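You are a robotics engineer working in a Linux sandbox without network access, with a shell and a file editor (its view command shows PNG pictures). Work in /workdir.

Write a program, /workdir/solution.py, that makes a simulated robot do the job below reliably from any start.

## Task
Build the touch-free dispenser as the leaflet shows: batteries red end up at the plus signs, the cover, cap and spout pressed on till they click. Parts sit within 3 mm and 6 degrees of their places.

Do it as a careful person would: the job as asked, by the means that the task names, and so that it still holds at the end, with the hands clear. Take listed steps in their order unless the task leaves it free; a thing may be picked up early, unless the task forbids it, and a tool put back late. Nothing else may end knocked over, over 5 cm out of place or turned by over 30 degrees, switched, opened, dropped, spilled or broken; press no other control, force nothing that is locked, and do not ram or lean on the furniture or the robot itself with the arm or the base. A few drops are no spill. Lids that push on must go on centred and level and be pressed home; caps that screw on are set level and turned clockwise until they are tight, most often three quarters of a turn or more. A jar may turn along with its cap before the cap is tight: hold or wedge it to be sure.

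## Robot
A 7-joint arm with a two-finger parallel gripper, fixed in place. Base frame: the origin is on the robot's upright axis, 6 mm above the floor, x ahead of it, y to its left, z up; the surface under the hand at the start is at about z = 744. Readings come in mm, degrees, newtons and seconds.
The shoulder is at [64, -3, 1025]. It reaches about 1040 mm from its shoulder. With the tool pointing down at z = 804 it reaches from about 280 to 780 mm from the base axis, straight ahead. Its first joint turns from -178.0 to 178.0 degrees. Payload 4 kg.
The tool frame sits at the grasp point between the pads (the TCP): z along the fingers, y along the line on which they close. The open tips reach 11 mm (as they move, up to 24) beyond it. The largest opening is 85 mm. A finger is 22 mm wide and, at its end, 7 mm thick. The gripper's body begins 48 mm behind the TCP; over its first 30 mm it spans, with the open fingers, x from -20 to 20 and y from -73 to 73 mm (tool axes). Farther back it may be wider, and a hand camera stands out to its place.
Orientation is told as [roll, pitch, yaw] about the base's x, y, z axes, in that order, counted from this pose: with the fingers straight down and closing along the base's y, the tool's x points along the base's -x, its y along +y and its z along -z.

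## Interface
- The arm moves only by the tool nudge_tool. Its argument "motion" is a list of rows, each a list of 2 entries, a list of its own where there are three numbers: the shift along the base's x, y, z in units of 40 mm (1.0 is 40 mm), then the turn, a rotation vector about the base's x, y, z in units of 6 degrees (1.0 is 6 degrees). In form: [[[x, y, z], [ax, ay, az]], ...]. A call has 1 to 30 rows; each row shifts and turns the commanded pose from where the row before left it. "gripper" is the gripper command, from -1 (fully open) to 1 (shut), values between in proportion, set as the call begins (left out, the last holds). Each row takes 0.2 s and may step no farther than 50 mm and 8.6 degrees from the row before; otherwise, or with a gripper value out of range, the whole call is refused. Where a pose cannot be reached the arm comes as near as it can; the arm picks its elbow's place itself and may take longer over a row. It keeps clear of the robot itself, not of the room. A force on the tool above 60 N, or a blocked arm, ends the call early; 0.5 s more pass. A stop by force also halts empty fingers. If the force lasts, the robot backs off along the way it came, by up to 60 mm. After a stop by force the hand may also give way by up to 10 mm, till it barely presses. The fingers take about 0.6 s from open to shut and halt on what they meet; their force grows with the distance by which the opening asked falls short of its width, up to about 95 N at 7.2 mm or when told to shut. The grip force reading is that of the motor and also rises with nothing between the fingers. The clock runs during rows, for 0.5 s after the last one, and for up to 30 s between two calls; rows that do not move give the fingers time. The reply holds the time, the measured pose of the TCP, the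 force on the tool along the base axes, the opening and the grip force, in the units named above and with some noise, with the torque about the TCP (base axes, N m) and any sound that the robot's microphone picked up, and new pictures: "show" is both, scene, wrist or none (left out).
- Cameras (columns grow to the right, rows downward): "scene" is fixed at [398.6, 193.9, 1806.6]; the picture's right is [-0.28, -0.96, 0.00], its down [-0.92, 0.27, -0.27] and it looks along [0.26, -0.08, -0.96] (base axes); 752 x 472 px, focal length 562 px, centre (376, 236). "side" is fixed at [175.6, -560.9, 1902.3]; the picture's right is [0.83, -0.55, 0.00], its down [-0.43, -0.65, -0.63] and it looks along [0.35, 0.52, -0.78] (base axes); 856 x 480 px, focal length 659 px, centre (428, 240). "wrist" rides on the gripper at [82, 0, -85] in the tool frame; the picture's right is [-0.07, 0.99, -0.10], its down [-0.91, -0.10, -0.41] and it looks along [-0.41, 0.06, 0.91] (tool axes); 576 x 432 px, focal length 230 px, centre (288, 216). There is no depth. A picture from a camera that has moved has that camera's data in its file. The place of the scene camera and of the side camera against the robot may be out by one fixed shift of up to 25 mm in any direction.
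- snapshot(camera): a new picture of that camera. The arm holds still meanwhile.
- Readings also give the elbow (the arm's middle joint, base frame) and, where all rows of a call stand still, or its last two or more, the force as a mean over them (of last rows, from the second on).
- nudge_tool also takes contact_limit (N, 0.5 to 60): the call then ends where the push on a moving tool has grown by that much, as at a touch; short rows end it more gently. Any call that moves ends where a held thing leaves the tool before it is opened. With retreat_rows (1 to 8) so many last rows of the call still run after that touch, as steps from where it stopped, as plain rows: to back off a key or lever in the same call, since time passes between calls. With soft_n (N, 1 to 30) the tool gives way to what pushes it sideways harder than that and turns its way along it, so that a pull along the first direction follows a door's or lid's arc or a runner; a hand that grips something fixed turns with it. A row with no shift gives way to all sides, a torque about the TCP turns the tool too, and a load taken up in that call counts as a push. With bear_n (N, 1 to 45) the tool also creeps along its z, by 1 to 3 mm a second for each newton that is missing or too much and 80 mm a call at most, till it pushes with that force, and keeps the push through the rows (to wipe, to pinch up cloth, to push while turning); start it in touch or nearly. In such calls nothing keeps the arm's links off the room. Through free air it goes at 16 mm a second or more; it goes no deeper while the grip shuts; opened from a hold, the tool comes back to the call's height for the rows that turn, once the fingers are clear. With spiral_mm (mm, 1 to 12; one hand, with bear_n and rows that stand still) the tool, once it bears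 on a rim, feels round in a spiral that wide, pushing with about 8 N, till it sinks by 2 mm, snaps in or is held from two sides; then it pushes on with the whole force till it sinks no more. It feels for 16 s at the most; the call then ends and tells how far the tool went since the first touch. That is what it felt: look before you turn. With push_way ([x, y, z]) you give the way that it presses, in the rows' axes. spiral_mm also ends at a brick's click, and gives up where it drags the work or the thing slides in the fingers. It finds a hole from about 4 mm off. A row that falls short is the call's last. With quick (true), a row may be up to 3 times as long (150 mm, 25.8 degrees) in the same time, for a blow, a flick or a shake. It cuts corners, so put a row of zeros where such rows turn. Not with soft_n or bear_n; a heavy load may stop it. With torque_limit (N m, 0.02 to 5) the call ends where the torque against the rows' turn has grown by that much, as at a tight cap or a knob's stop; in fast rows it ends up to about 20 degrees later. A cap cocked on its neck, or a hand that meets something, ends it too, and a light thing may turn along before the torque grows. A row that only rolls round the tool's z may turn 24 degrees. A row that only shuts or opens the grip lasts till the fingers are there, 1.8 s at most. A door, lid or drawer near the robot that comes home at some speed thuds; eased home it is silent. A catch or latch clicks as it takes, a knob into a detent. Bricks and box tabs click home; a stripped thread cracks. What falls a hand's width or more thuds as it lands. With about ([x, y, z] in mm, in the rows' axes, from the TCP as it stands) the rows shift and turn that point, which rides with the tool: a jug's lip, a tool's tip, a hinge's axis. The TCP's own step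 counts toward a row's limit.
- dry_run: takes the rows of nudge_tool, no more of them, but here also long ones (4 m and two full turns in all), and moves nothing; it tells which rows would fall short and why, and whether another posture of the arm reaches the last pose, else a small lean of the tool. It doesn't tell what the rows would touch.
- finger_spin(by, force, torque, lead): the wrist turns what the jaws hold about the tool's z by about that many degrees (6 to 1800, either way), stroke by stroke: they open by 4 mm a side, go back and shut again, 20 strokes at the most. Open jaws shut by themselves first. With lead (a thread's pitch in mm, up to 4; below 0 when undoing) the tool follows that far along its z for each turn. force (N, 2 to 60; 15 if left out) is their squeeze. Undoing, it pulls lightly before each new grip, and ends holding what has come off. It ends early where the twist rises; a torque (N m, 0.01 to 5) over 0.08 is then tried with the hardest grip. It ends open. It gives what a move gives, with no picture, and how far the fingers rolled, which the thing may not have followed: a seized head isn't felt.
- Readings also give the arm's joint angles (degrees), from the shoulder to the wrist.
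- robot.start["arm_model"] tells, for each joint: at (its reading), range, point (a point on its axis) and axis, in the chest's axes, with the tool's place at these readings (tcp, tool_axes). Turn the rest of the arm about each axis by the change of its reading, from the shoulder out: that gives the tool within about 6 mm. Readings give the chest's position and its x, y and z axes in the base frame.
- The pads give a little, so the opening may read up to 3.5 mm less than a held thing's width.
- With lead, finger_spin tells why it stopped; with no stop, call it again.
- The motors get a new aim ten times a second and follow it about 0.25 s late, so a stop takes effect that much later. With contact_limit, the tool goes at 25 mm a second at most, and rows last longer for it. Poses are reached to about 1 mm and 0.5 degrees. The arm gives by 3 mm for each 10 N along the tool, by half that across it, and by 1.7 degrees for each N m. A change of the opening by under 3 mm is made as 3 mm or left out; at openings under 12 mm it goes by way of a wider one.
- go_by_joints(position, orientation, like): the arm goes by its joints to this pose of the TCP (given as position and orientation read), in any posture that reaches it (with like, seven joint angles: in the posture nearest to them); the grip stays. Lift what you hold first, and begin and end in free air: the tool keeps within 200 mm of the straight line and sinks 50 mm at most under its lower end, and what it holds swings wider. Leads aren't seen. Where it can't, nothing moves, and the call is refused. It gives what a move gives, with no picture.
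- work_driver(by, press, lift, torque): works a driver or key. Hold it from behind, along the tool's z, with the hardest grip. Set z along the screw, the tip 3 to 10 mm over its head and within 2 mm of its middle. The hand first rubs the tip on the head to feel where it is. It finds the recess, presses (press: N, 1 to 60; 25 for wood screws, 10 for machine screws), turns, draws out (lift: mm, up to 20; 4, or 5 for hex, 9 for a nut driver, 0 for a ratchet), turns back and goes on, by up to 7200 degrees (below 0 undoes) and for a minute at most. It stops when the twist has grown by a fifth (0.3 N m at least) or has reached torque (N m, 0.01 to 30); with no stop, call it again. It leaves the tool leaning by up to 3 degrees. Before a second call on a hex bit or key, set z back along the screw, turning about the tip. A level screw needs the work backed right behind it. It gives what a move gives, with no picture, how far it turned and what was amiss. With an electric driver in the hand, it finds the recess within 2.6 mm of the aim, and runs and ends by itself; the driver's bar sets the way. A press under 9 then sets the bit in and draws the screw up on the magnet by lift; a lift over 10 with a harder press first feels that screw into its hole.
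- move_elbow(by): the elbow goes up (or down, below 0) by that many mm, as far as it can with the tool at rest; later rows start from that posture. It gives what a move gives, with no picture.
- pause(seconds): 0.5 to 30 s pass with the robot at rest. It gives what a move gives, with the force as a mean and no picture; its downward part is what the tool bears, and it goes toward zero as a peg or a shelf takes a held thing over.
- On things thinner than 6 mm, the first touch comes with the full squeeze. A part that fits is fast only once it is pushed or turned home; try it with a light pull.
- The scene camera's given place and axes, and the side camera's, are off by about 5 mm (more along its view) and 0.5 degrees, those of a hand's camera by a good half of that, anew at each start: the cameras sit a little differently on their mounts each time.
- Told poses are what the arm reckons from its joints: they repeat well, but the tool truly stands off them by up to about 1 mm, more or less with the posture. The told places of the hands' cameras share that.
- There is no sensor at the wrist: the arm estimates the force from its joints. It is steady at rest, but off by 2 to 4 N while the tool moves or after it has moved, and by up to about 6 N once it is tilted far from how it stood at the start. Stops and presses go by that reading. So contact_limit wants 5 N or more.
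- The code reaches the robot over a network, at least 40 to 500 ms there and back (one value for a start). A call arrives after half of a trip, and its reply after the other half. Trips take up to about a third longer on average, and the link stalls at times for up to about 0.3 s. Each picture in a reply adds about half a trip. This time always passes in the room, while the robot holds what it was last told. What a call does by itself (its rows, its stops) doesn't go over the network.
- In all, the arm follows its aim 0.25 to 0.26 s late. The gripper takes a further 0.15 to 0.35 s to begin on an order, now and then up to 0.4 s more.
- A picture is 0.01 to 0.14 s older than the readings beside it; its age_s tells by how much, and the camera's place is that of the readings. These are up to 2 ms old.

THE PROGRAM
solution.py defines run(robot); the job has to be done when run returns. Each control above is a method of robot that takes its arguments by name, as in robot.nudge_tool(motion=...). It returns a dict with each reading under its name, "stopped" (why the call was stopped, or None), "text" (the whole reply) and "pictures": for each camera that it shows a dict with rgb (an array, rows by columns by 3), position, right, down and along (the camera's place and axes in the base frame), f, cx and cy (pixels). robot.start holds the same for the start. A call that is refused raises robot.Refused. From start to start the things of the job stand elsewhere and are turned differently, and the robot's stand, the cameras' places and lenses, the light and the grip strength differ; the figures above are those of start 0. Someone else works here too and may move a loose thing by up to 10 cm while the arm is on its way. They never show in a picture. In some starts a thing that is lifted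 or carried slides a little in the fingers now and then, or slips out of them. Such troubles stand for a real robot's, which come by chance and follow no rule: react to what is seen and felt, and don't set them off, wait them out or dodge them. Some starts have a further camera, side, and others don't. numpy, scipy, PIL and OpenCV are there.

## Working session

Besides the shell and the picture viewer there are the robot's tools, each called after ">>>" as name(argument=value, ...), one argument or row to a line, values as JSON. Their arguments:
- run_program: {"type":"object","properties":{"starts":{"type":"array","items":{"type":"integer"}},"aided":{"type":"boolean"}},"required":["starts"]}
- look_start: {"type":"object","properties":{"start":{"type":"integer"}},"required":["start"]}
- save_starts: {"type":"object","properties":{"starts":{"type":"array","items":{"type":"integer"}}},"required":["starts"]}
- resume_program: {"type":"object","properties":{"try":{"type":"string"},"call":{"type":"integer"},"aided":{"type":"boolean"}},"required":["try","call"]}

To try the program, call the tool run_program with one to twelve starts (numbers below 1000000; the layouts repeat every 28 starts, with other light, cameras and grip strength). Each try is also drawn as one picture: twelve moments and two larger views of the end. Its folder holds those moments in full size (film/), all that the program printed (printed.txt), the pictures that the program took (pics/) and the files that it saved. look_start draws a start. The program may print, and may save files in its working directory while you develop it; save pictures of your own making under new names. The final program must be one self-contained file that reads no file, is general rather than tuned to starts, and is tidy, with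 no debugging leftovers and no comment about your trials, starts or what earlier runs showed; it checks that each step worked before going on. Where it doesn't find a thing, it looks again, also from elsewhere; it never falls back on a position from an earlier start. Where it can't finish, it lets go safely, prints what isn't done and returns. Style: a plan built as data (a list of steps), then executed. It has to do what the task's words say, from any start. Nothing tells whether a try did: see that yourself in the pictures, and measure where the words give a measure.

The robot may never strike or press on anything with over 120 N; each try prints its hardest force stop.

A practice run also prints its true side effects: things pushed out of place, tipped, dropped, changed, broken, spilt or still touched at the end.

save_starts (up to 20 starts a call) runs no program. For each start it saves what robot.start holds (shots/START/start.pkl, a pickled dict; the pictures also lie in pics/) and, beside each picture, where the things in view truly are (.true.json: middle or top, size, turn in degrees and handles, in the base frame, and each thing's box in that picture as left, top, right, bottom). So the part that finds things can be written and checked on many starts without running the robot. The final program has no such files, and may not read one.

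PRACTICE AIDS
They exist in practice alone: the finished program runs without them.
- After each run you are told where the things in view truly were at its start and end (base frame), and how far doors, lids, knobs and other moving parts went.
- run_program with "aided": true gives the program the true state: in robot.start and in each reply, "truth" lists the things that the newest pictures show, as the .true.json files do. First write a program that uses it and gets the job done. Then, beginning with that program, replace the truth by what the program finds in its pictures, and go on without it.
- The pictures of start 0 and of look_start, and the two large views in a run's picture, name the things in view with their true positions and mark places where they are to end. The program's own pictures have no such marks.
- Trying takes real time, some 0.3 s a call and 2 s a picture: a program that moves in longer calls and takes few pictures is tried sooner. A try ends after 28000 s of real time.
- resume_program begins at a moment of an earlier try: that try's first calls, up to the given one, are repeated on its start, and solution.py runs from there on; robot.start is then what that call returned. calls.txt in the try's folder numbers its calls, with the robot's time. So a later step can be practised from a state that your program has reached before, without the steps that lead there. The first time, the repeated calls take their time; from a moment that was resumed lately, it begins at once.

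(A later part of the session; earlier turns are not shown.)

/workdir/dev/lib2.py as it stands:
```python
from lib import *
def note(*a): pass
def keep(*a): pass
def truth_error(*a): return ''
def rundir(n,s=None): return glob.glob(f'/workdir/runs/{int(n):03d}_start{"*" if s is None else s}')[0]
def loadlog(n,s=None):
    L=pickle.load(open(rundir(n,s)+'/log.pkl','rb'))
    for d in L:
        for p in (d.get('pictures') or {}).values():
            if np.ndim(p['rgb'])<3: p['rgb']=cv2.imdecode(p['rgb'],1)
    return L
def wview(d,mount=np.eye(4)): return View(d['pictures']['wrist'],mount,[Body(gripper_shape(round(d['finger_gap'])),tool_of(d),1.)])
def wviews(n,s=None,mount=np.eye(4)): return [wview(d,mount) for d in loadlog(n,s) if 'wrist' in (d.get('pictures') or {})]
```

>>> run_program(
  starts=[135,136,137,138,139,140,141,142,143,144,145,146],
)

```text
start 135: the program ran to its end; ended at 883 s after 428 calls; force stops 0; side effects: none; picture: runs/035_start135/film.png
truly, at the start (base frame, mm): dispenser base middle [690.0, -203.0, 777.0], turned 70.0 degrees; battery middle [667.0, 165.0, 777.0], turned 1.0 degrees; battery middle [664.0, 131.0, 777.0], turned -124.0 degrees; battery middle [662.0, 96.0, 777.0], turned 38.0 degrees; battery middle [659.0, 61.0, 777.0], turned 20.0 degrees; drip grille middle [813.0, 53.0, 760.0], turned -58.0 degrees; pump cartridge middle [715.0, 70.0, 789.0], turned -54.0 degrees; soap tank middle [836.0, 147.0, 802.0], turned 62.0 degrees; tank strainer middle [657.0, 20.0, 772.0], turned -39.0 degrees; battery cover middle [731.0, 149.0, 759.0], turned -166.0 degrees; tank cap middle [707.0, -11.0, 765.0], turned 159.0 degrees; dispenser spout middle [807.0, -10.0, 786.0], turned -94.0 degrees
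truly, at the end (base frame, mm): dispenser base middle [690.0, -203.0, 777.0], turned 69.0 degrees; battery middle [603.0, -180.0, 792.0], turned 71.0 degrees; battery middle [616.0, -146.0, 792.0], turned -55.0 degrees; battery middle [609.0, -163.0, 792.0], turned 18.0 degrees; battery middle [596.0, -198.0, 792.0], turned -2.0 degrees; drip grille middle [757.0, -229.0, 762.0], turned 70.0 degrees; pump cartridge middle [702.0, -208.0, 807.0], turned 70.0 degrees; soap tank middle [652.0, -189.0, 833.0], turned 70.0 degrees; tank strainer middle [652.0, -189.0, 873.0], turned -60.0 degrees; battery cover middle [606.0, -172.0, 814.0], turned -110.0 degrees; tank cap middle [652.0, -189.0, 883.0], turned 89.0 degrees; dispenser spout middle [728.0, -218.0, 867.0], turned 69.0 degrees; dispenser parts tray middle [748.0, 78.0, 761.0], turned -94.0 degrees
truly, parts that move: white spray button slides from 0 (shut) to 5 (open) mm: -0 at the start, -0 to -0 on the way, -0 at the end; blue spray button slides from 0 (shut) to 5 (open) mm: -0 at the start, -0 to -0 on the way, -0 at the end
cap: the cap is not where it was
The dispenser is built.

start 136: the program ran to its end; ended at 684 s after 306 calls; force stops 0; side effects: none; picture: runs/035_start136/film.png
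truly, at the start (base frame, mm): dispenser base middle [666.0, -124.0, 770.0], turned -124.0 degrees; battery middle [668.0, 212.0, 770.0], turned 150.0 degrees; battery middle [640.0, 187.0, 770.0], turned -42.0 degrees; battery middle [614.0, 166.0, 770.0], turned -174.0 degrees; battery middle [608.0, 138.0, 770.0], turned -142.0 degrees; drip grille middle [762.0, 109.0, 754.0], turned 167.0 degrees; pump cartridge middle [694.0, 114.0, 781.0], turned 61.0 degrees; soap tank middle [800.0, 175.0, 793.0], turned -40.0 degrees; tank strainer middle [610.0, 60.0, 765.0], turned 140.0 degrees; battery cover middle [705.0, 165.0, 753.0], turned 13.0 degrees; tank cap middle [676.0, 56.0, 759.0], turned 53.0 degrees; dispenser spout middle [762.0, 48.0, 778.0], turned -99.0 degrees; white spray button middle [731.0, 326.0, 851.0], slid to -0.0 (shut 0.0, open 5.0); spray hood middle [731.0, 326.0, 848.0], turned 21.0 degrees; dispenser parts tray middle [713.0, 132.0, 755.0], turned -99.0 degrees; spray top middle [731.0, 326.0, 795.0], turned 21.0 degrees
truly, at the end (base frame, mm): dispenser base middle [666.0, -124.0, 770.0], turned -124.0 degrees; battery middle [721.0, -191.0, 783.0], turned -153.0 degrees; battery middle [740.0, -163.0, 783.0], turned 13.0 degrees; battery middle [731.0, -177.0, 783.0], turned -73.0 degrees; battery middle [749.0, -148.0, 783.0], turned -117.0 degrees; drip grille middle [612.0, -87.0, 756.0], turned -123.0 degrees; pump cartridge middle [657.0, -117.0, 798.0], turned -123.0 degrees; soap tank middle [697.0, -145.0, 821.0], turned -124.0 degrees; tank strainer middle [696.0, -144.0, 859.0], turned -76.0 degrees; battery cover middle [735.0, -170.0, 804.0], turned -124.0 degrees; tank cap middle [697.0, -145.0, 868.0], turned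 -25.0 degrees; dispenser spout middle [636.0, -103.0, 853.0], turned -124.0 degrees; dispenser parts tray middle [713.0, 132.0, 755.0], turned -99.0 degrees
truly, parts that move: white spray button slides from 0 (shut) to 5 (open) mm: -0 at the start, -0 to -0 on the way, -0 at the end; blue spray button slides from 0 (shut) to 5 (open) mm: -0 at the start, -0 to -0 on the way, -0 at the end
The dispenser is built.

start 137: the program ran to its end; ended at 648 s after 331 calls; force stops 0; side effects: none; picture: runs/035_start137/film.png
truly, at the start (base frame, mm): dispenser base middle [193.0, -547.0, 779.0], turned -178.0 degrees; battery middle [478.0, -480.0, 779.0], turned 54.0 degrees; battery middle [423.0, -500.0, 779.0], turned -86.0 degrees; battery middle [390.0, -500.0, 779.0], turned 112.0 degrees; battery middle [348.0, -477.0, 779.0], turned -62.0 degrees; drip grille middle [365.0, -639.0, 763.0], turned -20.0 degrees; pump cartridge middle [368.0, -558.0, 790.0], turned -90.0 degrees; soap tank middle [435.0, -665.0, 802.0], turned -100.0 degrees; tank strainer middle [322.0, -501.0, 774.0], turned 175.0 degrees; battery cover middle [427.0, -560.0, 762.0], turned -53.0 degrees; tank cap middle [297.0, -556.0, 768.0], turned 155.0 degrees; dispenser spout middle [301.0, -643.0, 787.0], turned 180.0 degrees
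truly, at the end (base frame, mm): dispenser base middle [193.0, -547.0, 779.0], turned -178.0 degrees; battery middle [170.0, -632.0, 793.0], turned -124.0 degrees; battery middle [204.0, -632.0, 793.0], turned -84.0 degrees; battery middle [187.0, -632.0, 793.0], turned -97.0 degrees; battery middle [222.0, -631.0, 793.0], turned 90.0 degrees; drip grille middle [192.0, -481.0, 765.0], turned -178.0 degrees; pump cartridge middle [193.0, -536.0, 807.0], turned -179.0 degrees; soap tank middle [195.0, -586.0, 831.0], turned 2.0 degrees; tank strainer middle [195.0, -586.0, 869.0], turned -34.0 degrees; battery cover middle [196.0, -632.0, 814.0], turned 1.0 degrees; tank cap middle [195.0, -586.0, 879.0], turned -158.0 degrees; dispenser spout middle [192.0, -510.0, 864.0], turned -179.0 degrees; dispenser parts tray middle [378.0, -581.0, 764.0], turned 180.0 degrees
truly, parts that move: white spray button slides from 0 (shut) to 5 (open) mm: -0 at the start, -0 to -0 on the way, -0 at the end; blue spray button slides from 0 (shut) to 5 (open) mm: -0 at the start, -0 to -0 on the way, -0 at the end
The dispenser is built.

start 138: the program ran to its end; ended at 833 s after 358 calls; force stops 0; side effects: none; picture: runs/035_start138/film.png
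truly, at the start (base frame, mm): dispenser base middle [571.0, 49.0, 770.0], turned 57.0 degrees; battery middle [563.0, 453.0, 770.0], turned -92.0 degrees; battery middle [566.0, 398.0, 770.0], turned -98.0 degrees; battery middle [541.0, 375.0, 770.0], turned 168.0 degrees; battery middle [576.0, 311.0, 770.0], turned -101.0 degrees; drip grille middle [699.0, 317.0, 754.0], turned 91.0 degrees; pump cartridge middle [605.0, 332.0, 781.0], turned 20.0 degrees; soap tank middle [709.0, 415.0, 793.0], turned 1.0 degrees; tank strainer middle [555.0, 264.0, 764.0], turned -67.0 degrees; battery cover middle [632.0, 381.0, 752.0], turned 166.0 degrees; tank cap middle [605.0, 277.0, 758.0], turned 103.0 degrees; dispenser spout middle [698.0, 262.0, 778.0], turned -96.0 degrees; bottle cap middle [562.0, -264.0, 823.0], turned -131.0 degrees; jar lid middle [579.0, -124.0, 770.0], turned -11.0 degrees; travel jar middle [579.0, -124.0, 757.0], turned -11.0 degrees; bottle cap middle [648.0, -267.0, 823.0], turned -107.0 degrees
truly, at the end (base frame, mm): dispenser base middle [571.0, 49.0, 770.0], turned 57.0 degrees; battery middle [514.0, 117.0, 783.0], turned -172.0 degrees; battery middle [495.0, 87.0, 783.0], turned -176.0 degrees; battery middle [485.0, 73.0, 783.0], turned -90.0 degrees; battery middle [504.0, 102.0, 783.0], turned -74.0 degrees; drip grille middle [628.0, 12.0, 755.0], turned -123.0 degrees; pump cartridge middle [581.0, 43.0, 798.0], turned 57.0 degrees; soap tank middle [539.0, 70.0, 823.0], turned -123.0 degrees; tank strainer middle [539.0, 69.0, 861.0], turned -85.0 degrees; battery cover middle [499.0, 95.0, 805.0], turned 57.0 degrees; tank cap middle [539.0, 70.0, 870.0], turned 85.0 degrees; dispenser spout middle [603.0, 28.0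, 855.0], turned 57.0 degrees; dispenser parts tray middle [644.0, 346.0, 754.0], turned -95.0 degrees
truly, parts that move: white spray button slides from 0 (shut) to 5 (open) mm: -0 at the start, -0 to -0 on the way, -0 at the end; blue spray button slides from 0 (shut) to 5 (open) mm: -0 at the start, -0 to -0 on the way, -0 at the end
The dispenser is built.

start 139: the program ran to its end; ended at 813 s after 372 calls; force stops 0; side effects: none; picture: runs/035_start139/film.png
truly, at the start (base frame, mm): dispenser base middle [623.0, -97.0, 773.0], turned 106.0 degrees; battery middle [620.0, 221.0, 773.0], turned -129.0 degrees; battery middle [624.0, 186.0, 773.0], turned -145.0 degrees; battery middle [627.0, 151.0, 773.0], turned -164.0 degrees; battery middle [630.0, 116.0, 773.0], turned 53.0 degrees; drip grille middle [773.0, 126.0, 756.0], turned -76.0 degrees; pump cartridge middle [695.0, 128.0, 785.0], turned -1.0 degrees; soap tank middle [785.0, 218.0, 798.0], turned 42.0 degrees; tank strainer middle [624.0, 42.0, 768.0], turned 123.0 degrees; battery cover middle [697.0, 206.0, 755.0], turned -84.0 degrees; tank cap middle [685.0, 53.0, 761.0], turned 100.0 degrees; dispenser spout middle [788.0, 71.0, 782.0], turned -85.0 degrees; white spray button middle [728.0, 370.0, 853.0], slid to -0.0 (shut 0.0, open 5.0); spray hood middle [728.0, 370.0, 849.0], turned -16.0 degrees
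truly, at the end (base frame, mm): dispenser base middle [623.0, -102.0, 773.0], turned 102.0 degrees; battery middle [530.0, -95.0, 788.0], turned 151.0 degrees; battery middle [537.0, -131.0, 788.0], turned 136.0 degrees; battery middle [533.0, -113.0, 788.0], turned 178.0 degrees; battery middle [542.0, -149.0, 788.0], turned 29.0 degrees; drip grille middle [693.0, -87.0, 758.0], turned -77.0 degrees; pump cartridge middle [636.0, -100.0, 804.0], turned 103.0 degrees; soap tank middle [584.0, -111.0, 829.0], turned -78.0 degrees; tank strainer middle [585.0, -111.0, 869.0], turned 142.0 degrees; battery cover middle [536.0, -121.0, 811.0], turned -74.0 degrees; tank cap middle [584.0, -111.0, 879.0], turned -57.0 degrees; dispenser spout middle [663.0, -95.0, 864.0], turned 101.0 degrees; dispenser parts tray middle [715.0, 147.0, 757.0], turned -85.0 degrees
truly, parts that move: white spray button slides from 0 (shut) to 5 (open) mm: -0 at the start, -0 to -0 on the way, -0 at the end; blue spray button slides from 0 (shut) to 5 (open) mm: -0 at the start, -0 to -0 on the way, -0 at the end
pump: the base is not where it was
The dispenser is built.

start 140: the program ran to its end; ended at 625 s after 312 calls; force stops 0; side effects: none; picture: runs/035_start140/film.png
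truly, at the start (base frame, mm): dispenser base middle [639.0, -77.0, 775.0], turned -158.0 degrees; battery middle [637.0, 294.0, 775.0], turned 54.0 degrees; battery middle [627.0, 260.0, 775.0], turned 5.0 degrees; battery middle [618.0, 226.0, 775.0], turned 36.0 degrees; battery middle [609.0, 191.0, 775.0], turned 179.0 degrees; drip grille middle [762.0, 170.0, 758.0], turned 138.0 degrees; pump cartridge middle [653.0, 169.0, 787.0], turned -22.0 degrees; soap tank middle [787.0, 248.0, 800.0], turned -46.0 degrees; tank strainer middle [576.0, 154.0, 769.0], turned -114.0 degrees; battery cover middle [688.0, 224.0, 756.0], turned 156.0 degrees; tank cap middle [651.0, 112.0, 763.0], turned 38.0 degrees; dispenser spout middle [744.0, 92.0, 784.0], turned -105.0 degrees; dispenser parts tray middle [701.0, 190.0, 758.0], turned -105.0 degrees
truly, at the end (base frame, mm): dispenser base middle [640.0, -77.0, 775.0], turned -158.0 degrees; battery middle [648.0, -172.0, 790.0], turned 76.0 degrees; battery middle [683.0, -158.0, 790.0], turned 27.0 degrees; battery middle [665.0, -166.0, 790.0], turned 119.0 degrees; battery middle [699.0, -151.0, 790.0], turned -100.0 degrees; drip grille middle [613.0, -10.0, 760.0], turned 22.0 degrees; pump cartridge middle [634.0, -65.0, 806.0], turned -158.0 degrees; soap tank middle [655.0, -116.0, 832.0], turned -159.0 degrees; tank strainer middle [654.0, -115.0, 873.0], turned -33.0 degrees; battery cover middle [673.0, -162.0, 813.0], turned -158.0 degrees; tank cap middle [655.0, -116.0, 883.0], turned 15.0 degrees; dispenser spout middle [624.0, -39.0, 867.0], turned -158.0 degrees; dispenser parts tray middle [700.0, 190.0, 758.0], turned -105.0 degrees
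truly, parts that move: white spray button slides from 0 (shut) to 5 (open) mm: -0 at the start, -0 to -0 on the way, -0 at the end; blue spray button slides from 0 (shut) to 5 (open) mm: -0 at the start, -0 to -0 on the way, -0 at the end
The dispenser is built.

start 141: the program ran to its end; ended at 814 s after 364 calls; force stops 0; side effects: td drip was dropped, not set down; picture: runs/035_start141/film.png
truly, at the start (base frame, mm): dispenser base middle [627.0, -96.0, 782.0], turned -75.0 degrees; battery middle [629.0, 256.0, 782.0], turned -12.0 degrees; battery middle [596.0, 236.0, 782.0], turned -89.0 degrees; battery middle [613.0, 188.0, 782.0], turned 71.0 degrees; battery middle [605.0, 153.0, 782.0], turned 100.0 degrees; drip grille middle [747.0, 118.0, 765.0], turned -106.0 degrees; pump cartridge middle [664.0, 128.0, 794.0], turned -27.0 degrees; soap tank middle [797.0, 201.0, 807.0], turned -139.0 degrees; tank strainer middle [571.0, 100.0, 776.0], turned -178.0 degrees; battery cover middle [683.0, 203.0, 763.0], turned -96.0 degrees; tank cap middle [665.0, 70.0, 770.0], turned -111.0 degrees; dispenser spout middle [742.0, 59.0, 791.0], turned -103.0 degrees; dispenser parts tray middle [696.0, 155.0, 765.0], turned -103.0 degrees; white spray button middle [698.0, 329.0, 861.0], slid to -0.0 (shut 0.0, open 5.0); spray hood middle [698.0, 329.0, 857.0], turned 14.0 degrees; spray top middle [698.0, 329.0, 805.0], turned 14.0 degrees
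truly, at the end (base frame, mm): dispenser base middle [627.0, -96.0, 782.0], turned -75.0 degrees; battery middle [723.0, -99.0, 796.0], turned -79.0 degrees; battery middle [713.0, -62.0, 796.0], turned -164.0 degrees; battery middle [718.0, -82.0, 796.0], turned 56.0 degrees; battery middle [708.0, -45.0, 796.0], turned 70.0 degrees; drip grille middle [560.0, -125.0, 772.0], turned 105.0 degrees; pump cartridge middle [615.0, -100.0, 812.0], turned -74.0 degrees; soap tank middle [667.0, -85.0, 838.0], turned 105.0 degrees; tank strainer middle [667.0, -85.0, 879.0], turned 143.0 degrees; battery cover middle [715.0, -72.0, 819.0], turned 105.0 degrees; tank cap middle [667.0, -85.0, 889.0], turned 174.0 degrees; dispenser spout middle [588.0, -107.0, 873.0], turned -74.0 degrees; dispenser parts tray middle [696.0, 156.0, 765.0], turned -103.0 degrees; white spray button middle [698.0, 329.0, 861.0], slid to -0.0 (shut 0.0, open 5.0); spray hood middle [698.0, 329.0, 857.0], turned 14.0 degrees
truly, parts that move: white spray button slides from 0 (shut) to 5 (open) mm: -0 at the start, -0 to -0 on the way, -0 at the end; blue spray button slides from 0 (shut) to 5 (open) mm: -0 at the start, -0 to -0 on the way, -0 at the end
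The dispenser is built.

start 142: the program ran to its end; ended at 869 s after 250 calls; force stops 0; side effects: none; picture: runs/035_start142/film.png
truly, at the start (base frame, mm): dispenser base middle [656.0, 0.0, 776.0], turned 45.0 degrees; battery middle [566.0, 338.0, 776.0], turned 170.0 degrees; battery middle [553.0, 300.0, 776.0], turned 145.0 degrees; battery middle [584.0, 274.0, 776.0], turned -7.0 degrees; battery middle [567.0, 241.0, 776.0], turned -117.0 degrees; drip grille middle [743.0, 290.0, 760.0], turned -161.0 degrees; pump cartridge middle [645.0, 247.0, 787.0], turned 177.0 degrees; soap tank middle [708.0, 360.0, 800.0], turned -48.0 degrees; tank strainer middle [588.0, 192.0, 771.0], turned 132.0 degrees; battery cover middle [637.0, 301.0, 758.0], turned -11.0 degrees; tank cap middle [665.0, 198.0, 764.0], turned -163.0 degrees; dispenser spout middle [749.0, 226.0, 785.0], turned -75.0 degrees
truly, at the end (base frame, mm): dispenser base middle [652.0, 1.0, 776.0], turned 45.0 degrees; battery middle [587.0, 56.0, 790.0], turned -146.0 degrees; battery middle [611.0, 82.0, 790.0], turned -171.0 degrees; battery middle [574.0, 44.0, 790.0], turned -37.0 degrees; battery middle [599.0, 68.0, 790.0], turned -13.0 degrees; drip grille middle [743.0, 290.0, 760.0], turned -161.0 degrees; pump cartridge middle [661.0, -7.0, 805.0], turned 43.0 degrees; soap tank middle [707.0, 360.0, 800.0], turned -48.0 degrees; tank strainer middle [588.0, 192.0, 771.0], turned 132.0 degrees; battery cover middle [592.0, 63.0, 812.0], turned 45.0 degrees; tank cap middle [665.0, 198.0, 764.0], turned -163.0 degrees; dispenser spout middle [749.0, 226.0, 784.0], turned -75.0 degrees; dispenser parts tray middle [667.0, 285.0, 760.0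], turned -75.0 degrees
truly, parts that move: white spray button slides from 0 (shut) to 5 (open) mm: -0 at the start, -0 to -0 on the way, -0 at the end; blue spray button slides from 0 (shut) to 5 (open) mm: -0 at the start, -0 to -0 on the way, -0 at the end
pump: the pump is not in its place
pump: no pump is to be found
Not done: pump, grille, tank, strainer, cap, spout

start 143: the program ran to its end; ended at 1010 s after 395 calls; force stops 0; side effects: none; picture: runs/035_start143/film.png
truly, at the start (base frame, mm): dispenser base middle [156.0, -599.0, 784.0], turned -130.0 degrees; battery middle [467.0, -416.0, 784.0], turned 116.0 degrees; battery middle [429.0, -455.0, 784.0], turned -32.0 degrees; battery middle [405.0, -477.0, 784.0], turned -89.0 degrees; battery middle [381.0, -498.0, 784.0], turned -157.0 degrees; drip grille middle [465.0, -593.0, 768.0], turned -145.0 degrees; pump cartridge middle [420.0, -555.0, 795.0], turned -119.0 degrees; soap tank middle [542.0, -553.0, 807.0], turned 22.0 degrees; tank strainer middle [333.0, -522.0, 779.0], turned 24.0 degrees; battery cover middle [473.0, -488.0, 767.0], turned 35.0 degrees; tank cap middle [376.0, -591.0, 773.0], turned 161.0 degrees; dispenser spout middle [434.0, -642.0, 792.0], turned -139.0 degrees; white spray button middle [595.0, -444.0, 865.0], slid to -0.0 (shut 0.0, open 5.0); spray hood middle [595.0, -444.0, 862.0], turned -16.0 degrees; spray top middle [595.0, -444.0, 809.0], turned -16.0 degrees; blue spray button middle [634.0, -493.0, 880.0], slid to -0.0 (shut 0.0, open 5.0)
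truly, at the end (base frame, mm): dispenser base middle [156.0, -598.0, 784.0], turned -131.0 degrees; battery middle [202.0, -673.0, 797.0], turned -14.0 degrees; battery middle [226.0, -646.0, 797.0], turned -163.0 degrees; battery middle [236.0, -634.0, 797.0], turned -100.0 degrees; battery middle [215.0, -659.0, 797.0], turned -167.0 degrees; drip grille middle [106.0, -556.0, 770.0], turned -131.0 degrees; pump cartridge middle [147.0, -591.0, 812.0], turned -131.0 degrees; soap tank middle [185.0, -624.0, 836.0], turned 50.0 degrees; tank strainer middle [185.0, -624.0, 873.0], turned 0.0 degrees; battery cover middle [220.0, -653.0, 819.0], turned -131.0 degrees; tank cap middle [185.0, -624.0, 883.0], turned 31.0 degrees; dispenser spout middle [128.0, -574.0, 868.0], turned -131.0 degrees; white spray button middle [595.0, -444.0, 865.0], slid to -0.0 (shut 0.0, open 5.0); spray hood middle [595.0, -444.0, 862.0], turned -16.0 degrees; dispenser parts tray middle [450.0, -545.0, 769.0], turned -139.0 degrees; spray top middle [595.0, -444.0, 809.0], turned -16.0 degrees
truly, parts that move: white spray button slides from 0 (shut) to 5 (open) mm: -0 at the start, -0 to -0 on the way, -0 at the end; blue spray button slides from 0 (shut) to 5 (open) mm: -0 at the start, -0 to -0 on the way, -0 at the end
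The dispenser is built.

start 144: the program ran to its end; ended at 887 s after 356 calls; force stops 0; side effects: none; picture: runs/035_start144/film.png
truly, at the start (base frame, mm): dispenser base middle [625.0, -252.0, 776.0], turned -78.0 degrees; battery middle [657.0, 44.0, 776.0], turned -16.0 degrees; battery middle [659.0, 11.0, 776.0], turned 90.0 degrees; battery middle [661.0, -22.0, 776.0], turned -155.0 degrees; battery middle [664.0, -55.0, 776.0], turned -129.0 degrees; drip grille middle [815.0, -37.0, 760.0], turned -61.0 degrees; pump cartridge middle [704.0, -45.0, 787.0], turned -111.0 degrees; soap tank middle [792.0, 35.0, 799.0], turned 124.0 degrees; tank strainer middle [651.0, -115.0, 771.0], turned -2.0 degrees; battery cover middle [732.0, 22.0, 759.0], turned -58.0 degrees; tank cap middle [715.0, -110.0, 764.0], turned 27.0 degrees; dispenser spout middle [812.0, -100.0, 784.0], turned -86.0 degrees; dispenser parts tray middle [744.0, -28.0, 760.0], turned -86.0 degrees; white spray button middle [728.0, 155.0, 857.0], slid to -0.0 (shut 0.0, open 5.0); spray hood middle [728.0, 155.0, 853.0], turned 7.0 degrees; spray top middle [728.0, 155.0, 801.0], turned 7.0 degrees
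truly, at the end (base frame, mm): dispenser base middle [625.0, -252.0, 776.0], turned -78.0 degrees; battery middle [714.0, -259.0, 790.0], turned -93.0 degrees; battery middle [706.0, -225.0, 790.0], turned 13.0 degrees; battery middle [702.0, -208.0, 790.0], turned -172.0 degrees; battery middle [710.0, -243.0, 790.0], turned 140.0 degrees; drip grille middle [559.0, -266.0, 762.0], turned 102.0 degrees; pump cartridge middle [614.0, -254.0, 804.0], turned -78.0 degrees; soap tank middle [663.0, -244.0, 829.0], turned 102.0 degrees; tank strainer middle [663.0, -243.0, 867.0], turned -5.0 degrees; battery cover middle [708.0, -234.0, 811.0], turned -78.0 degrees; tank cap middle [663.0, -244.0, 876.0], turned -21.0 degrees; dispenser spout middle [589.0, -260.0, 861.0], turned -78.0 degrees; white spray button middle [728.0, 155.0, 857.0], slid to -0.0 (shut 0.0, open 5.0); spray hood middle [728.0, 155.0, 853.0], turned 7.0 degrees; dispenser parts tray middle [744.0, -28.0, 760.0], turned -86.0 degrees; spray top middle [728.0, 155.0, 801.0], turned 7.0 degrees
truly, parts that move: white spray button slides from 0 (shut) to 5 (open) mm: -0 at the start, -0 to -0 on the way, -0 at the end; blue spray button slides from 0 (shut) to 5 (open) mm: -0 at the start, -0 to -0 on the way, -0 at the end; soap pump slides from 0 (shut) to 11 (open) mm: -0 at the start, -0 to -0 on the way, -0 at the end
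The dispenser is built.

start 145: the program ran to its end; ended at 720 s after 358 calls; force stops 0; side effects: none; picture: runs/035_start145/film.png
truly, at the start (base frame, mm): dispenser base middle [670.0, 39.0, 769.0], turned -17.0 degrees; battery middle [574.0, 384.0, 769.0], turned -24.0 degrees; battery middle [570.0, 351.0, 769.0], turned 125.0 degrees; battery middle [567.0, 318.0, 769.0], turned 92.0 degrees; battery middle [563.0, 286.0, 769.0], turned -105.0 degrees; drip grille middle [716.0, 285.0, 753.0], turned -108.0 degrees; pump cartridge middle [613.0, 282.0, 780.0], turned 168.0 degrees; soap tank middle [705.0, 357.0, 793.0], turned 179.0 degrees; tank strainer middle [541.0, 250.0, 764.0], turned 146.0 degrees; battery cover middle [610.0, 350.0, 752.0], turned 84.0 degrees; tank cap middle [605.0, 219.0, 758.0], turned -147.0 degrees; dispenser spout middle [701.0, 215.0, 778.0], turned -96.0 degrees; dispenser parts tray middle [648.0, 298.0, 754.0], turned -96.0 degrees; white spray button middle [700.0, 516.0, 850.0], slid to -0.0 (shut 0.0, open 5.0); spray hood middle [700.0, 516.0, 847.0], turned -19.0 degrees
truly, at the end (base frame, mm): dispenser base middle [670.0, 39.0, 769.0], turned -16.0 degrees; battery middle [719.0, 113.0, 783.0], turned -40.0 degrees; battery middle [686.0, 123.0, 783.0], turned 109.0 degrees; battery middle [703.0, 118.0, 783.0], turned 136.0 degrees; battery middle [670.0, 128.0, 783.0], turned -122.0 degrees; drip grille middle [651.0, -25.0, 755.0], turned -16.0 degrees; pump cartridge middle [667.0, 28.0, 798.0], turned -16.0 degrees; soap tank middle [682.0, 76.0, 822.0], turned 164.0 degrees; tank strainer middle [682.0, 77.0, 860.0], turned 128.0 degrees; battery cover middle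 [694.0, 120.0, 804.0], turned 164.0 degrees; tank cap middle [682.0, 76.0, 869.0], turned 77.0 degrees; dispenser spout middle [660.0, 3.0, 854.0], turned -16.0 degrees; dispenser parts tray middle [648.0, 298.0, 754.0], turned -96.0 degrees; jar lid middle [583.0, -153.0, 770.0], turned -48.0 degrees; travel jar middle [583.0, -153.0, 757.0], turned -48.0 degrees
truly, parts that move: white spray button slides from 0 (shut) to 5 (open) mm: -0 at the start, -0 to -0 on the way, -0 at the end; blue spray button slides from 0 (shut) to 5 (open) mm: -0 at the start, -0 to -0 on the way, -0 at the end
The dispenser is built.

start 146: the program ran to its end; ended at 1076 s after 440 calls; force stops 0; side effects: none; picture: runs/035_start146/film.png
truly, at the start (base frame, mm): dispenser base middle [657.0, 24.0, 772.0], turned 23.0 degrees; battery middle [558.0, 390.0, 773.0], turned -58.0 degrees; battery middle [562.0, 355.0, 773.0], turned -145.0 degrees; battery middle [566.0, 320.0, 773.0], turned 2.0 degrees; battery middle [571.0, 285.0, 773.0], turned 98.0 degrees; drip grille middle [712.0, 299.0, 755.0], turned -160.0 degrees; pump cartridge middle [612.0, 272.0, 784.0], turned 61.0 degrees; soap tank middle [700.0, 384.0, 798.0], turned -45.0 degrees; tank strainer middle [554.0, 230.0, 767.0], turned 7.0 degrees; battery cover middle [611.0, 376.0, 754.0], turned 87.0 degrees; tank cap middle [631.0, 221.0, 760.0], turned 10.0 degrees; dispenser spout middle [732.0, 244.0, 782.0], turned -83.0 degrees
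truly, at the end (base frame, mm): dispenser base middle [657.0, 23.0, 772.0], turned 22.0 degrees; battery middle [649.0, 118.0, 787.0], turned -35.0 degrees; battery middle [614.0, 103.0, 787.0], turned -129.0 degrees; battery middle [631.0, 110.0, 787.0], turned 84.0 degrees; battery middle [596.0, 96.0, 787.0], turned -60.0 degrees; drip grille middle [685.0, -44.0, 757.0], turned -158.0 degrees; pump cartridge middle [663.0, 12.0, 803.0], turned 22.0 degrees; soap tank middle [642.0, 61.0, 829.0], turned -158.0 degrees; tank strainer middle [642.0, 61.0, 870.0], turned -31.0 degrees; battery cover middle [623.0, 107.0, 810.0], turned 22.0 degrees; tank cap middle [642.0, 61.0, 880.0], turned -148.0 degrees; dispenser spout middle [673.0, -14.0, 864.0], turned 22.0 degrees; dispenser parts tray middle [655.0, 318.0, 756.0], turned -83.0 degrees
truly, parts that move: white spray button slides from 0 (shut) to 5 (open) mm: -0 at the start, -0 to -0 on the way, -0 at the end; blue spray button slides from 0 (shut) to 5 (open) mm: -0 at the start, -0 to -0 on the way, -0 at the end; soap pump slides from 0 (shut) to 11 (open) mm: -0 at the start, -0 to -0 on the way, -0 at the end
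battery 1: the battery is not in the fingers
cover: the cover is not where it was
The dispenser is built.
```

```bash
cd /workdir && export OMP_NUM_THREADS=1 PYTHONPATH=$PYTHONPATH:dev; cat dev/sm.py; python dev/sm.py 35 | grep -- '^--'; ls runs/035_start141; cat dev/hooks.py; cat dev/kv.py; cat dev/lib3.py
```

```text
import sys,glob,re
n=int(sys.argv[1])
for d in sorted(glob.glob(f'/workdir/runs/{n:03d}_start*'),key=lambda d:int(d.split('start')[1])):
    s=d.split('start')[1]
    if sys.argv[2:] and s not in sys.argv[2:]: continue
    try: L=open(d+'/notes.txt').read().split('\n')
    except OSError: print(s,'no notes'); continue
    val=lambda k,j:[float(l.split()[j]) for l in L if re.match(r'\d+: ?'+k+' ',l)] or [9]
    print(f"--{s}: min seek {min(val('seek',2))} look {min(val('look',2))} held {min(val('held',2))} seated {min(val('seated',2))} snaps {sum('snap' in l for l in L)} calls {L[-2].split(':')[0]}", open(d+'/printed.txt').read().strip().split('\n')[-1][:80])
    cur=''
    for l in L:
        if ':==' in l: cur=l.split()[1][:4]
        if re.search('TROUBLE|SLID|SPIRAL|PRESS|LOW|Error|>>',l) and 'heard=snap' not in l and 'has slid' not in l and 'to be found' not in l and 'cannot be gr' not in l: print('   ',cur,re.sub(r'stopped in row.*measured one','S',l)[:110])
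--135: min seek 0.78 look 0.02 held 0.61 seated 0.75 snaps 3 calls 428 The dispenser is built.
--136: min seek 0.75 look 0.79 held 0.7 seated 0.65 snaps 3 calls 306 The dispenser is built.
--137: min seek 0.74 look 0.79 held 0.62 seated 0.49 snaps 3 calls 331 The dispenser is built.
--138: min seek 0.39 look 0.51 held 0.55 seated 0.68 snaps 3 calls 358 The dispenser is built.
--139: min seek 0.8 look 0.62 held 0.65 seated 0.58 snaps 3 calls 372 The dispenser is built.
--140: min seek 0.9 look 0.78 held 0.74 seated 0.57 snaps 3 calls 312 The dispenser is built.
--141: min seek 0.7 look 0.78 held 0.66 seated 0.49 snaps 3 calls 364 The dispenser is built.
--142: min seek 0.16 look 0.84 held 0.75 seated 0.47 snaps 1 calls 250 Not done: pump, grille, tank, strainer, cap, spout
--143: min seek 0.54 look 0.66 held 0.63 seated 0.71 snaps 3 calls 395 The dispenser is built.
--144: min seek 0.55 look 0.0 held 0.69 seated 0.6 snaps 3 calls 356 The dispenser is built.
--145: min seek 0.76 look 0.78 held 0.64 seated 0.62 snaps 3 calls 358 The dispenser is built.
--146: min seek 0.72 look 0.05 held 0.65 seated 0.69 snaps 3 calls 440 The dispenser is built.
calls.txt
film
film.png
kept.pkl
log.pkl
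notes.txt
pics
printed.txt
solution.py
states.pkl


import pickle as _pickle, time as _time, traceback as _tb
_LOG, _KEPT, _NOTES, _TRUTH = [], [], [], []
def _fmt(x):
    if isinstance(x, (float, np.floating)): return f'{x:.2f}'
    if isinstance(x, (np.ndarray, list, tuple)): return '[' + ' '.join(_fmt(v) for v in x) + ']'
    return str(x)
def note(*a): _NOTES.append(f'{len(_LOG) - 1}:' + ' '.join(map(_fmt, a)))
def keep(view, body):
    _KEPT.append((len(_LOG) - 1, [n for n, k in KINDS.items() if k.shape is body.shape], body.pose, body.scale, view.mount))
def truth_error(kind, body):
    if body is None: return ''
    T = [t for t in _TRUTH if {'pump cartridge': 'pump'}.get(t['name'], t['name'].split()[-1]) == kind.name and 'bottle' not in t['name']]
    if not T: return ''
    t = min(T, key=lambda t: norm(t['centre'] - middle_of(body)))
    return 'T' + str((t['centre'] - middle_of(body)).round(1).tolist()).replace(' ', '') + (f" y{wrap(t['yaw'] - heading(body.pose[:, 0]), 360 / kind.turns):.0f}" if kind.turns < ROUND else '') + f" t{t['tilt']}"
def true_floor(): return [t['foot_top_z'][0] for t in _TRUTH if t['name'] == 'dispenser base']
_STATES, _BENCH = {}, []
_bench_init = Bench.__init__
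def _new_bench(self, arm): _bench_init(self, arm); _BENCH[:] = [self]
Bench.__init__ = _new_bench
def _state(b):
    return dict(floor=b.floor, base=b.base[1:], tray=b.tray[1:], peg=b.peg, grip=b.grip, width=b.width, mount=b.arm.mount, opening=b.arm.opening,
                held=b.parts.index(b.held) if b.held else None, parts=[(p.kind.name, p.body[1:], p.lost, p.step and p.step.name) for p in b.parts])
def restore(b, s):
    steps = {step.name: step for step in plan_for([True, False, True, False])}
    b.floor, b.base, b.tray, b.peg, b.grip, b.width = s['floor'], Body(BASE, *s['base']), Body(TRAY, *s['tray']), s['peg'], s['grip'], s['width']
    b.arm.mount, b.arm.opening, b.parts = s['mount'], s['opening'], []
    for name, body, lost, step in s['parts']:
        p = Part(KINDS[name], Body(KINDS[name].shape, *body)); p.lost, p.step = lost, steps.get(step); b.parts.append(p)
    b.held = None if s['held'] is None else b.parts[s['held']]
    return steps
class _Spy:
    def __init__(self, robot): self._r = robot; self.start = robot.start; self.Refused = robot.Refused; _LOG.append(self._slim(robot.start))
    def _slim(self, r):
        r = dict(r)
        r['pictures'] = {c: {**p, 'rgb': cv2.imencode('.png', np.asarray(p['rgb']))[1]} for c, p in (r.get('pictures') or {}).items()}
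        return r
    def __getattr__(self, name):
        f = getattr(self._r, name)
        def call(**k):
            r = f(**k); _LOG.append({**self._slim(r), 'call': (name, k)})
            if _BENCH and _BENCH[0].parts: _STATES[len(_LOG) - 1] = _state(_BENCH[0])
            if r.get('truth'): _TRUTH[:] = r['truth']
            extra = [l for l in r['text'].split('\n') if l.split(':')[0] not in r and l.strip() and 'png' not in l]
            for key in r:
                if 'sound' in key or 'heard' in key: extra.append(f'{key}={r[key]}')
            if extra: note('   >>', ' | '.join(extra)[:200])
            return r
        return call
_run = run
def run(robot):
    try: _run(_Spy(robot))
    except Exception: note(_tb.format_exc()); print(_tb.format_exc()[-500:])
    finally:
        note('cpu', _time.process_time())
        open('notes.txt', 'w').write('\n'.join(_NOTES) + '\n'); _pickle.dump(_LOG, open('log.pkl', 'wb')); _pickle.dump(_KEPT, open('kept.pkl', 'wb')); _pickle.dump(_STATES, open('states.pkl', 'wb'))
from lib2 import *
# usage: kv.py run start:call,call,wCALL,kind ...
n=int(sys.argv[1]); ims=[]; big=False
for a in sys.argv[2:]:
    s,sel=a.split(':'); sel=sel.split(','); L=loadlog(n,s); K=pickle.load(open(rundir(n,s)+'/kept.pkl','rb'))
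    for i,name,pose,k,m in K:
        if str(i) in sel or name[0] in sel:
            im=draw(wview(L[i],m),[Body(KINDS[name[0]].shape,pose,k)],size=380,crop=8,gamma=.7); cv2.putText(im,f'{s}:{i}',(5,20),0,.6,(0,255,255),2); ims.append(im)
    for x in sel:
        if x[0]=='w':
            big=True; im=np.ascontiguousarray(list(L[int(x[1:])]['pictures'].values())[0]['rgb'][...,::-1]); im=(255*(im/255)**.75).astype(np.uint8); cv2.putText(im,f'{s}:{x}',(5,20),0,.6,(0,255,255),2); ims.append(im)
mont(ims,min(len(ims),3 if big else 4),'v/kv.png')
import lib
from lib2 import *
_h=open('/workdir/dev/hooks.py').read(); exec(_h[_h.index('def restore'):_h.index('class _Spy')])
lib.note=lambda *a:None; lib.keep=lambda *a:None; lib.truth_error=lambda *a:''; lib.true_floor=lambda:0
import re,functools
class Run:
    def __init__(s,n,st):
        s.dir=rundir(n,st); s.L=pickle.load(open(s.dir+'/log.pkl','rb')); s.S=pickle.load(open(s.dir+'/states.pkl','rb')); s.N=open(s.dir+'/notes.txt').read().split('\n'); s.start=s.reply(0)
    def reply(s,i):
        for p in s.L[i]['pictures'].values():
            if np.ndim(p['rgb'])<3: p['rgb']=cv2.imdecode(p['rgb'],1)
        return s.L[i]
    def bench(s,i):
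        b=Bench(Arm(s)); s.steps=restore(b,s.S[i]); b.arm.read(s.L[i]); b.arm.aim=b.arm.pose; return b
    def view(s,i): return wview(s.reply(i),s.S[i]['mount'])
    def truth(s,i,kind,body):
        T=[t for t in s.L[i].get('truth',[]) if {'pump cartridge':'pump'}.get(t['name'],t['name'].split()[-1])==kind.name and 'bottle' not in t['name']]
        return min(T,key=lambda t:norm(t['centre']-middle_of(body)),default=None)
    def events(s,pat):
        kind=step=None
        for l in s.N:
            if ':==' in l: step,kind=re.search(r'== (.*) (\w+) [\d.]+ (True|False)',l).groups()[:2]
            if re.search(pat,l): yield int(l.split(':')[0]),KINDS.get(kind),step,l
def starts(n): return sorted(int(d.split('start')[1]) for d in glob.glob(f'/workdir/runs/{n:03d}_start*'))
```

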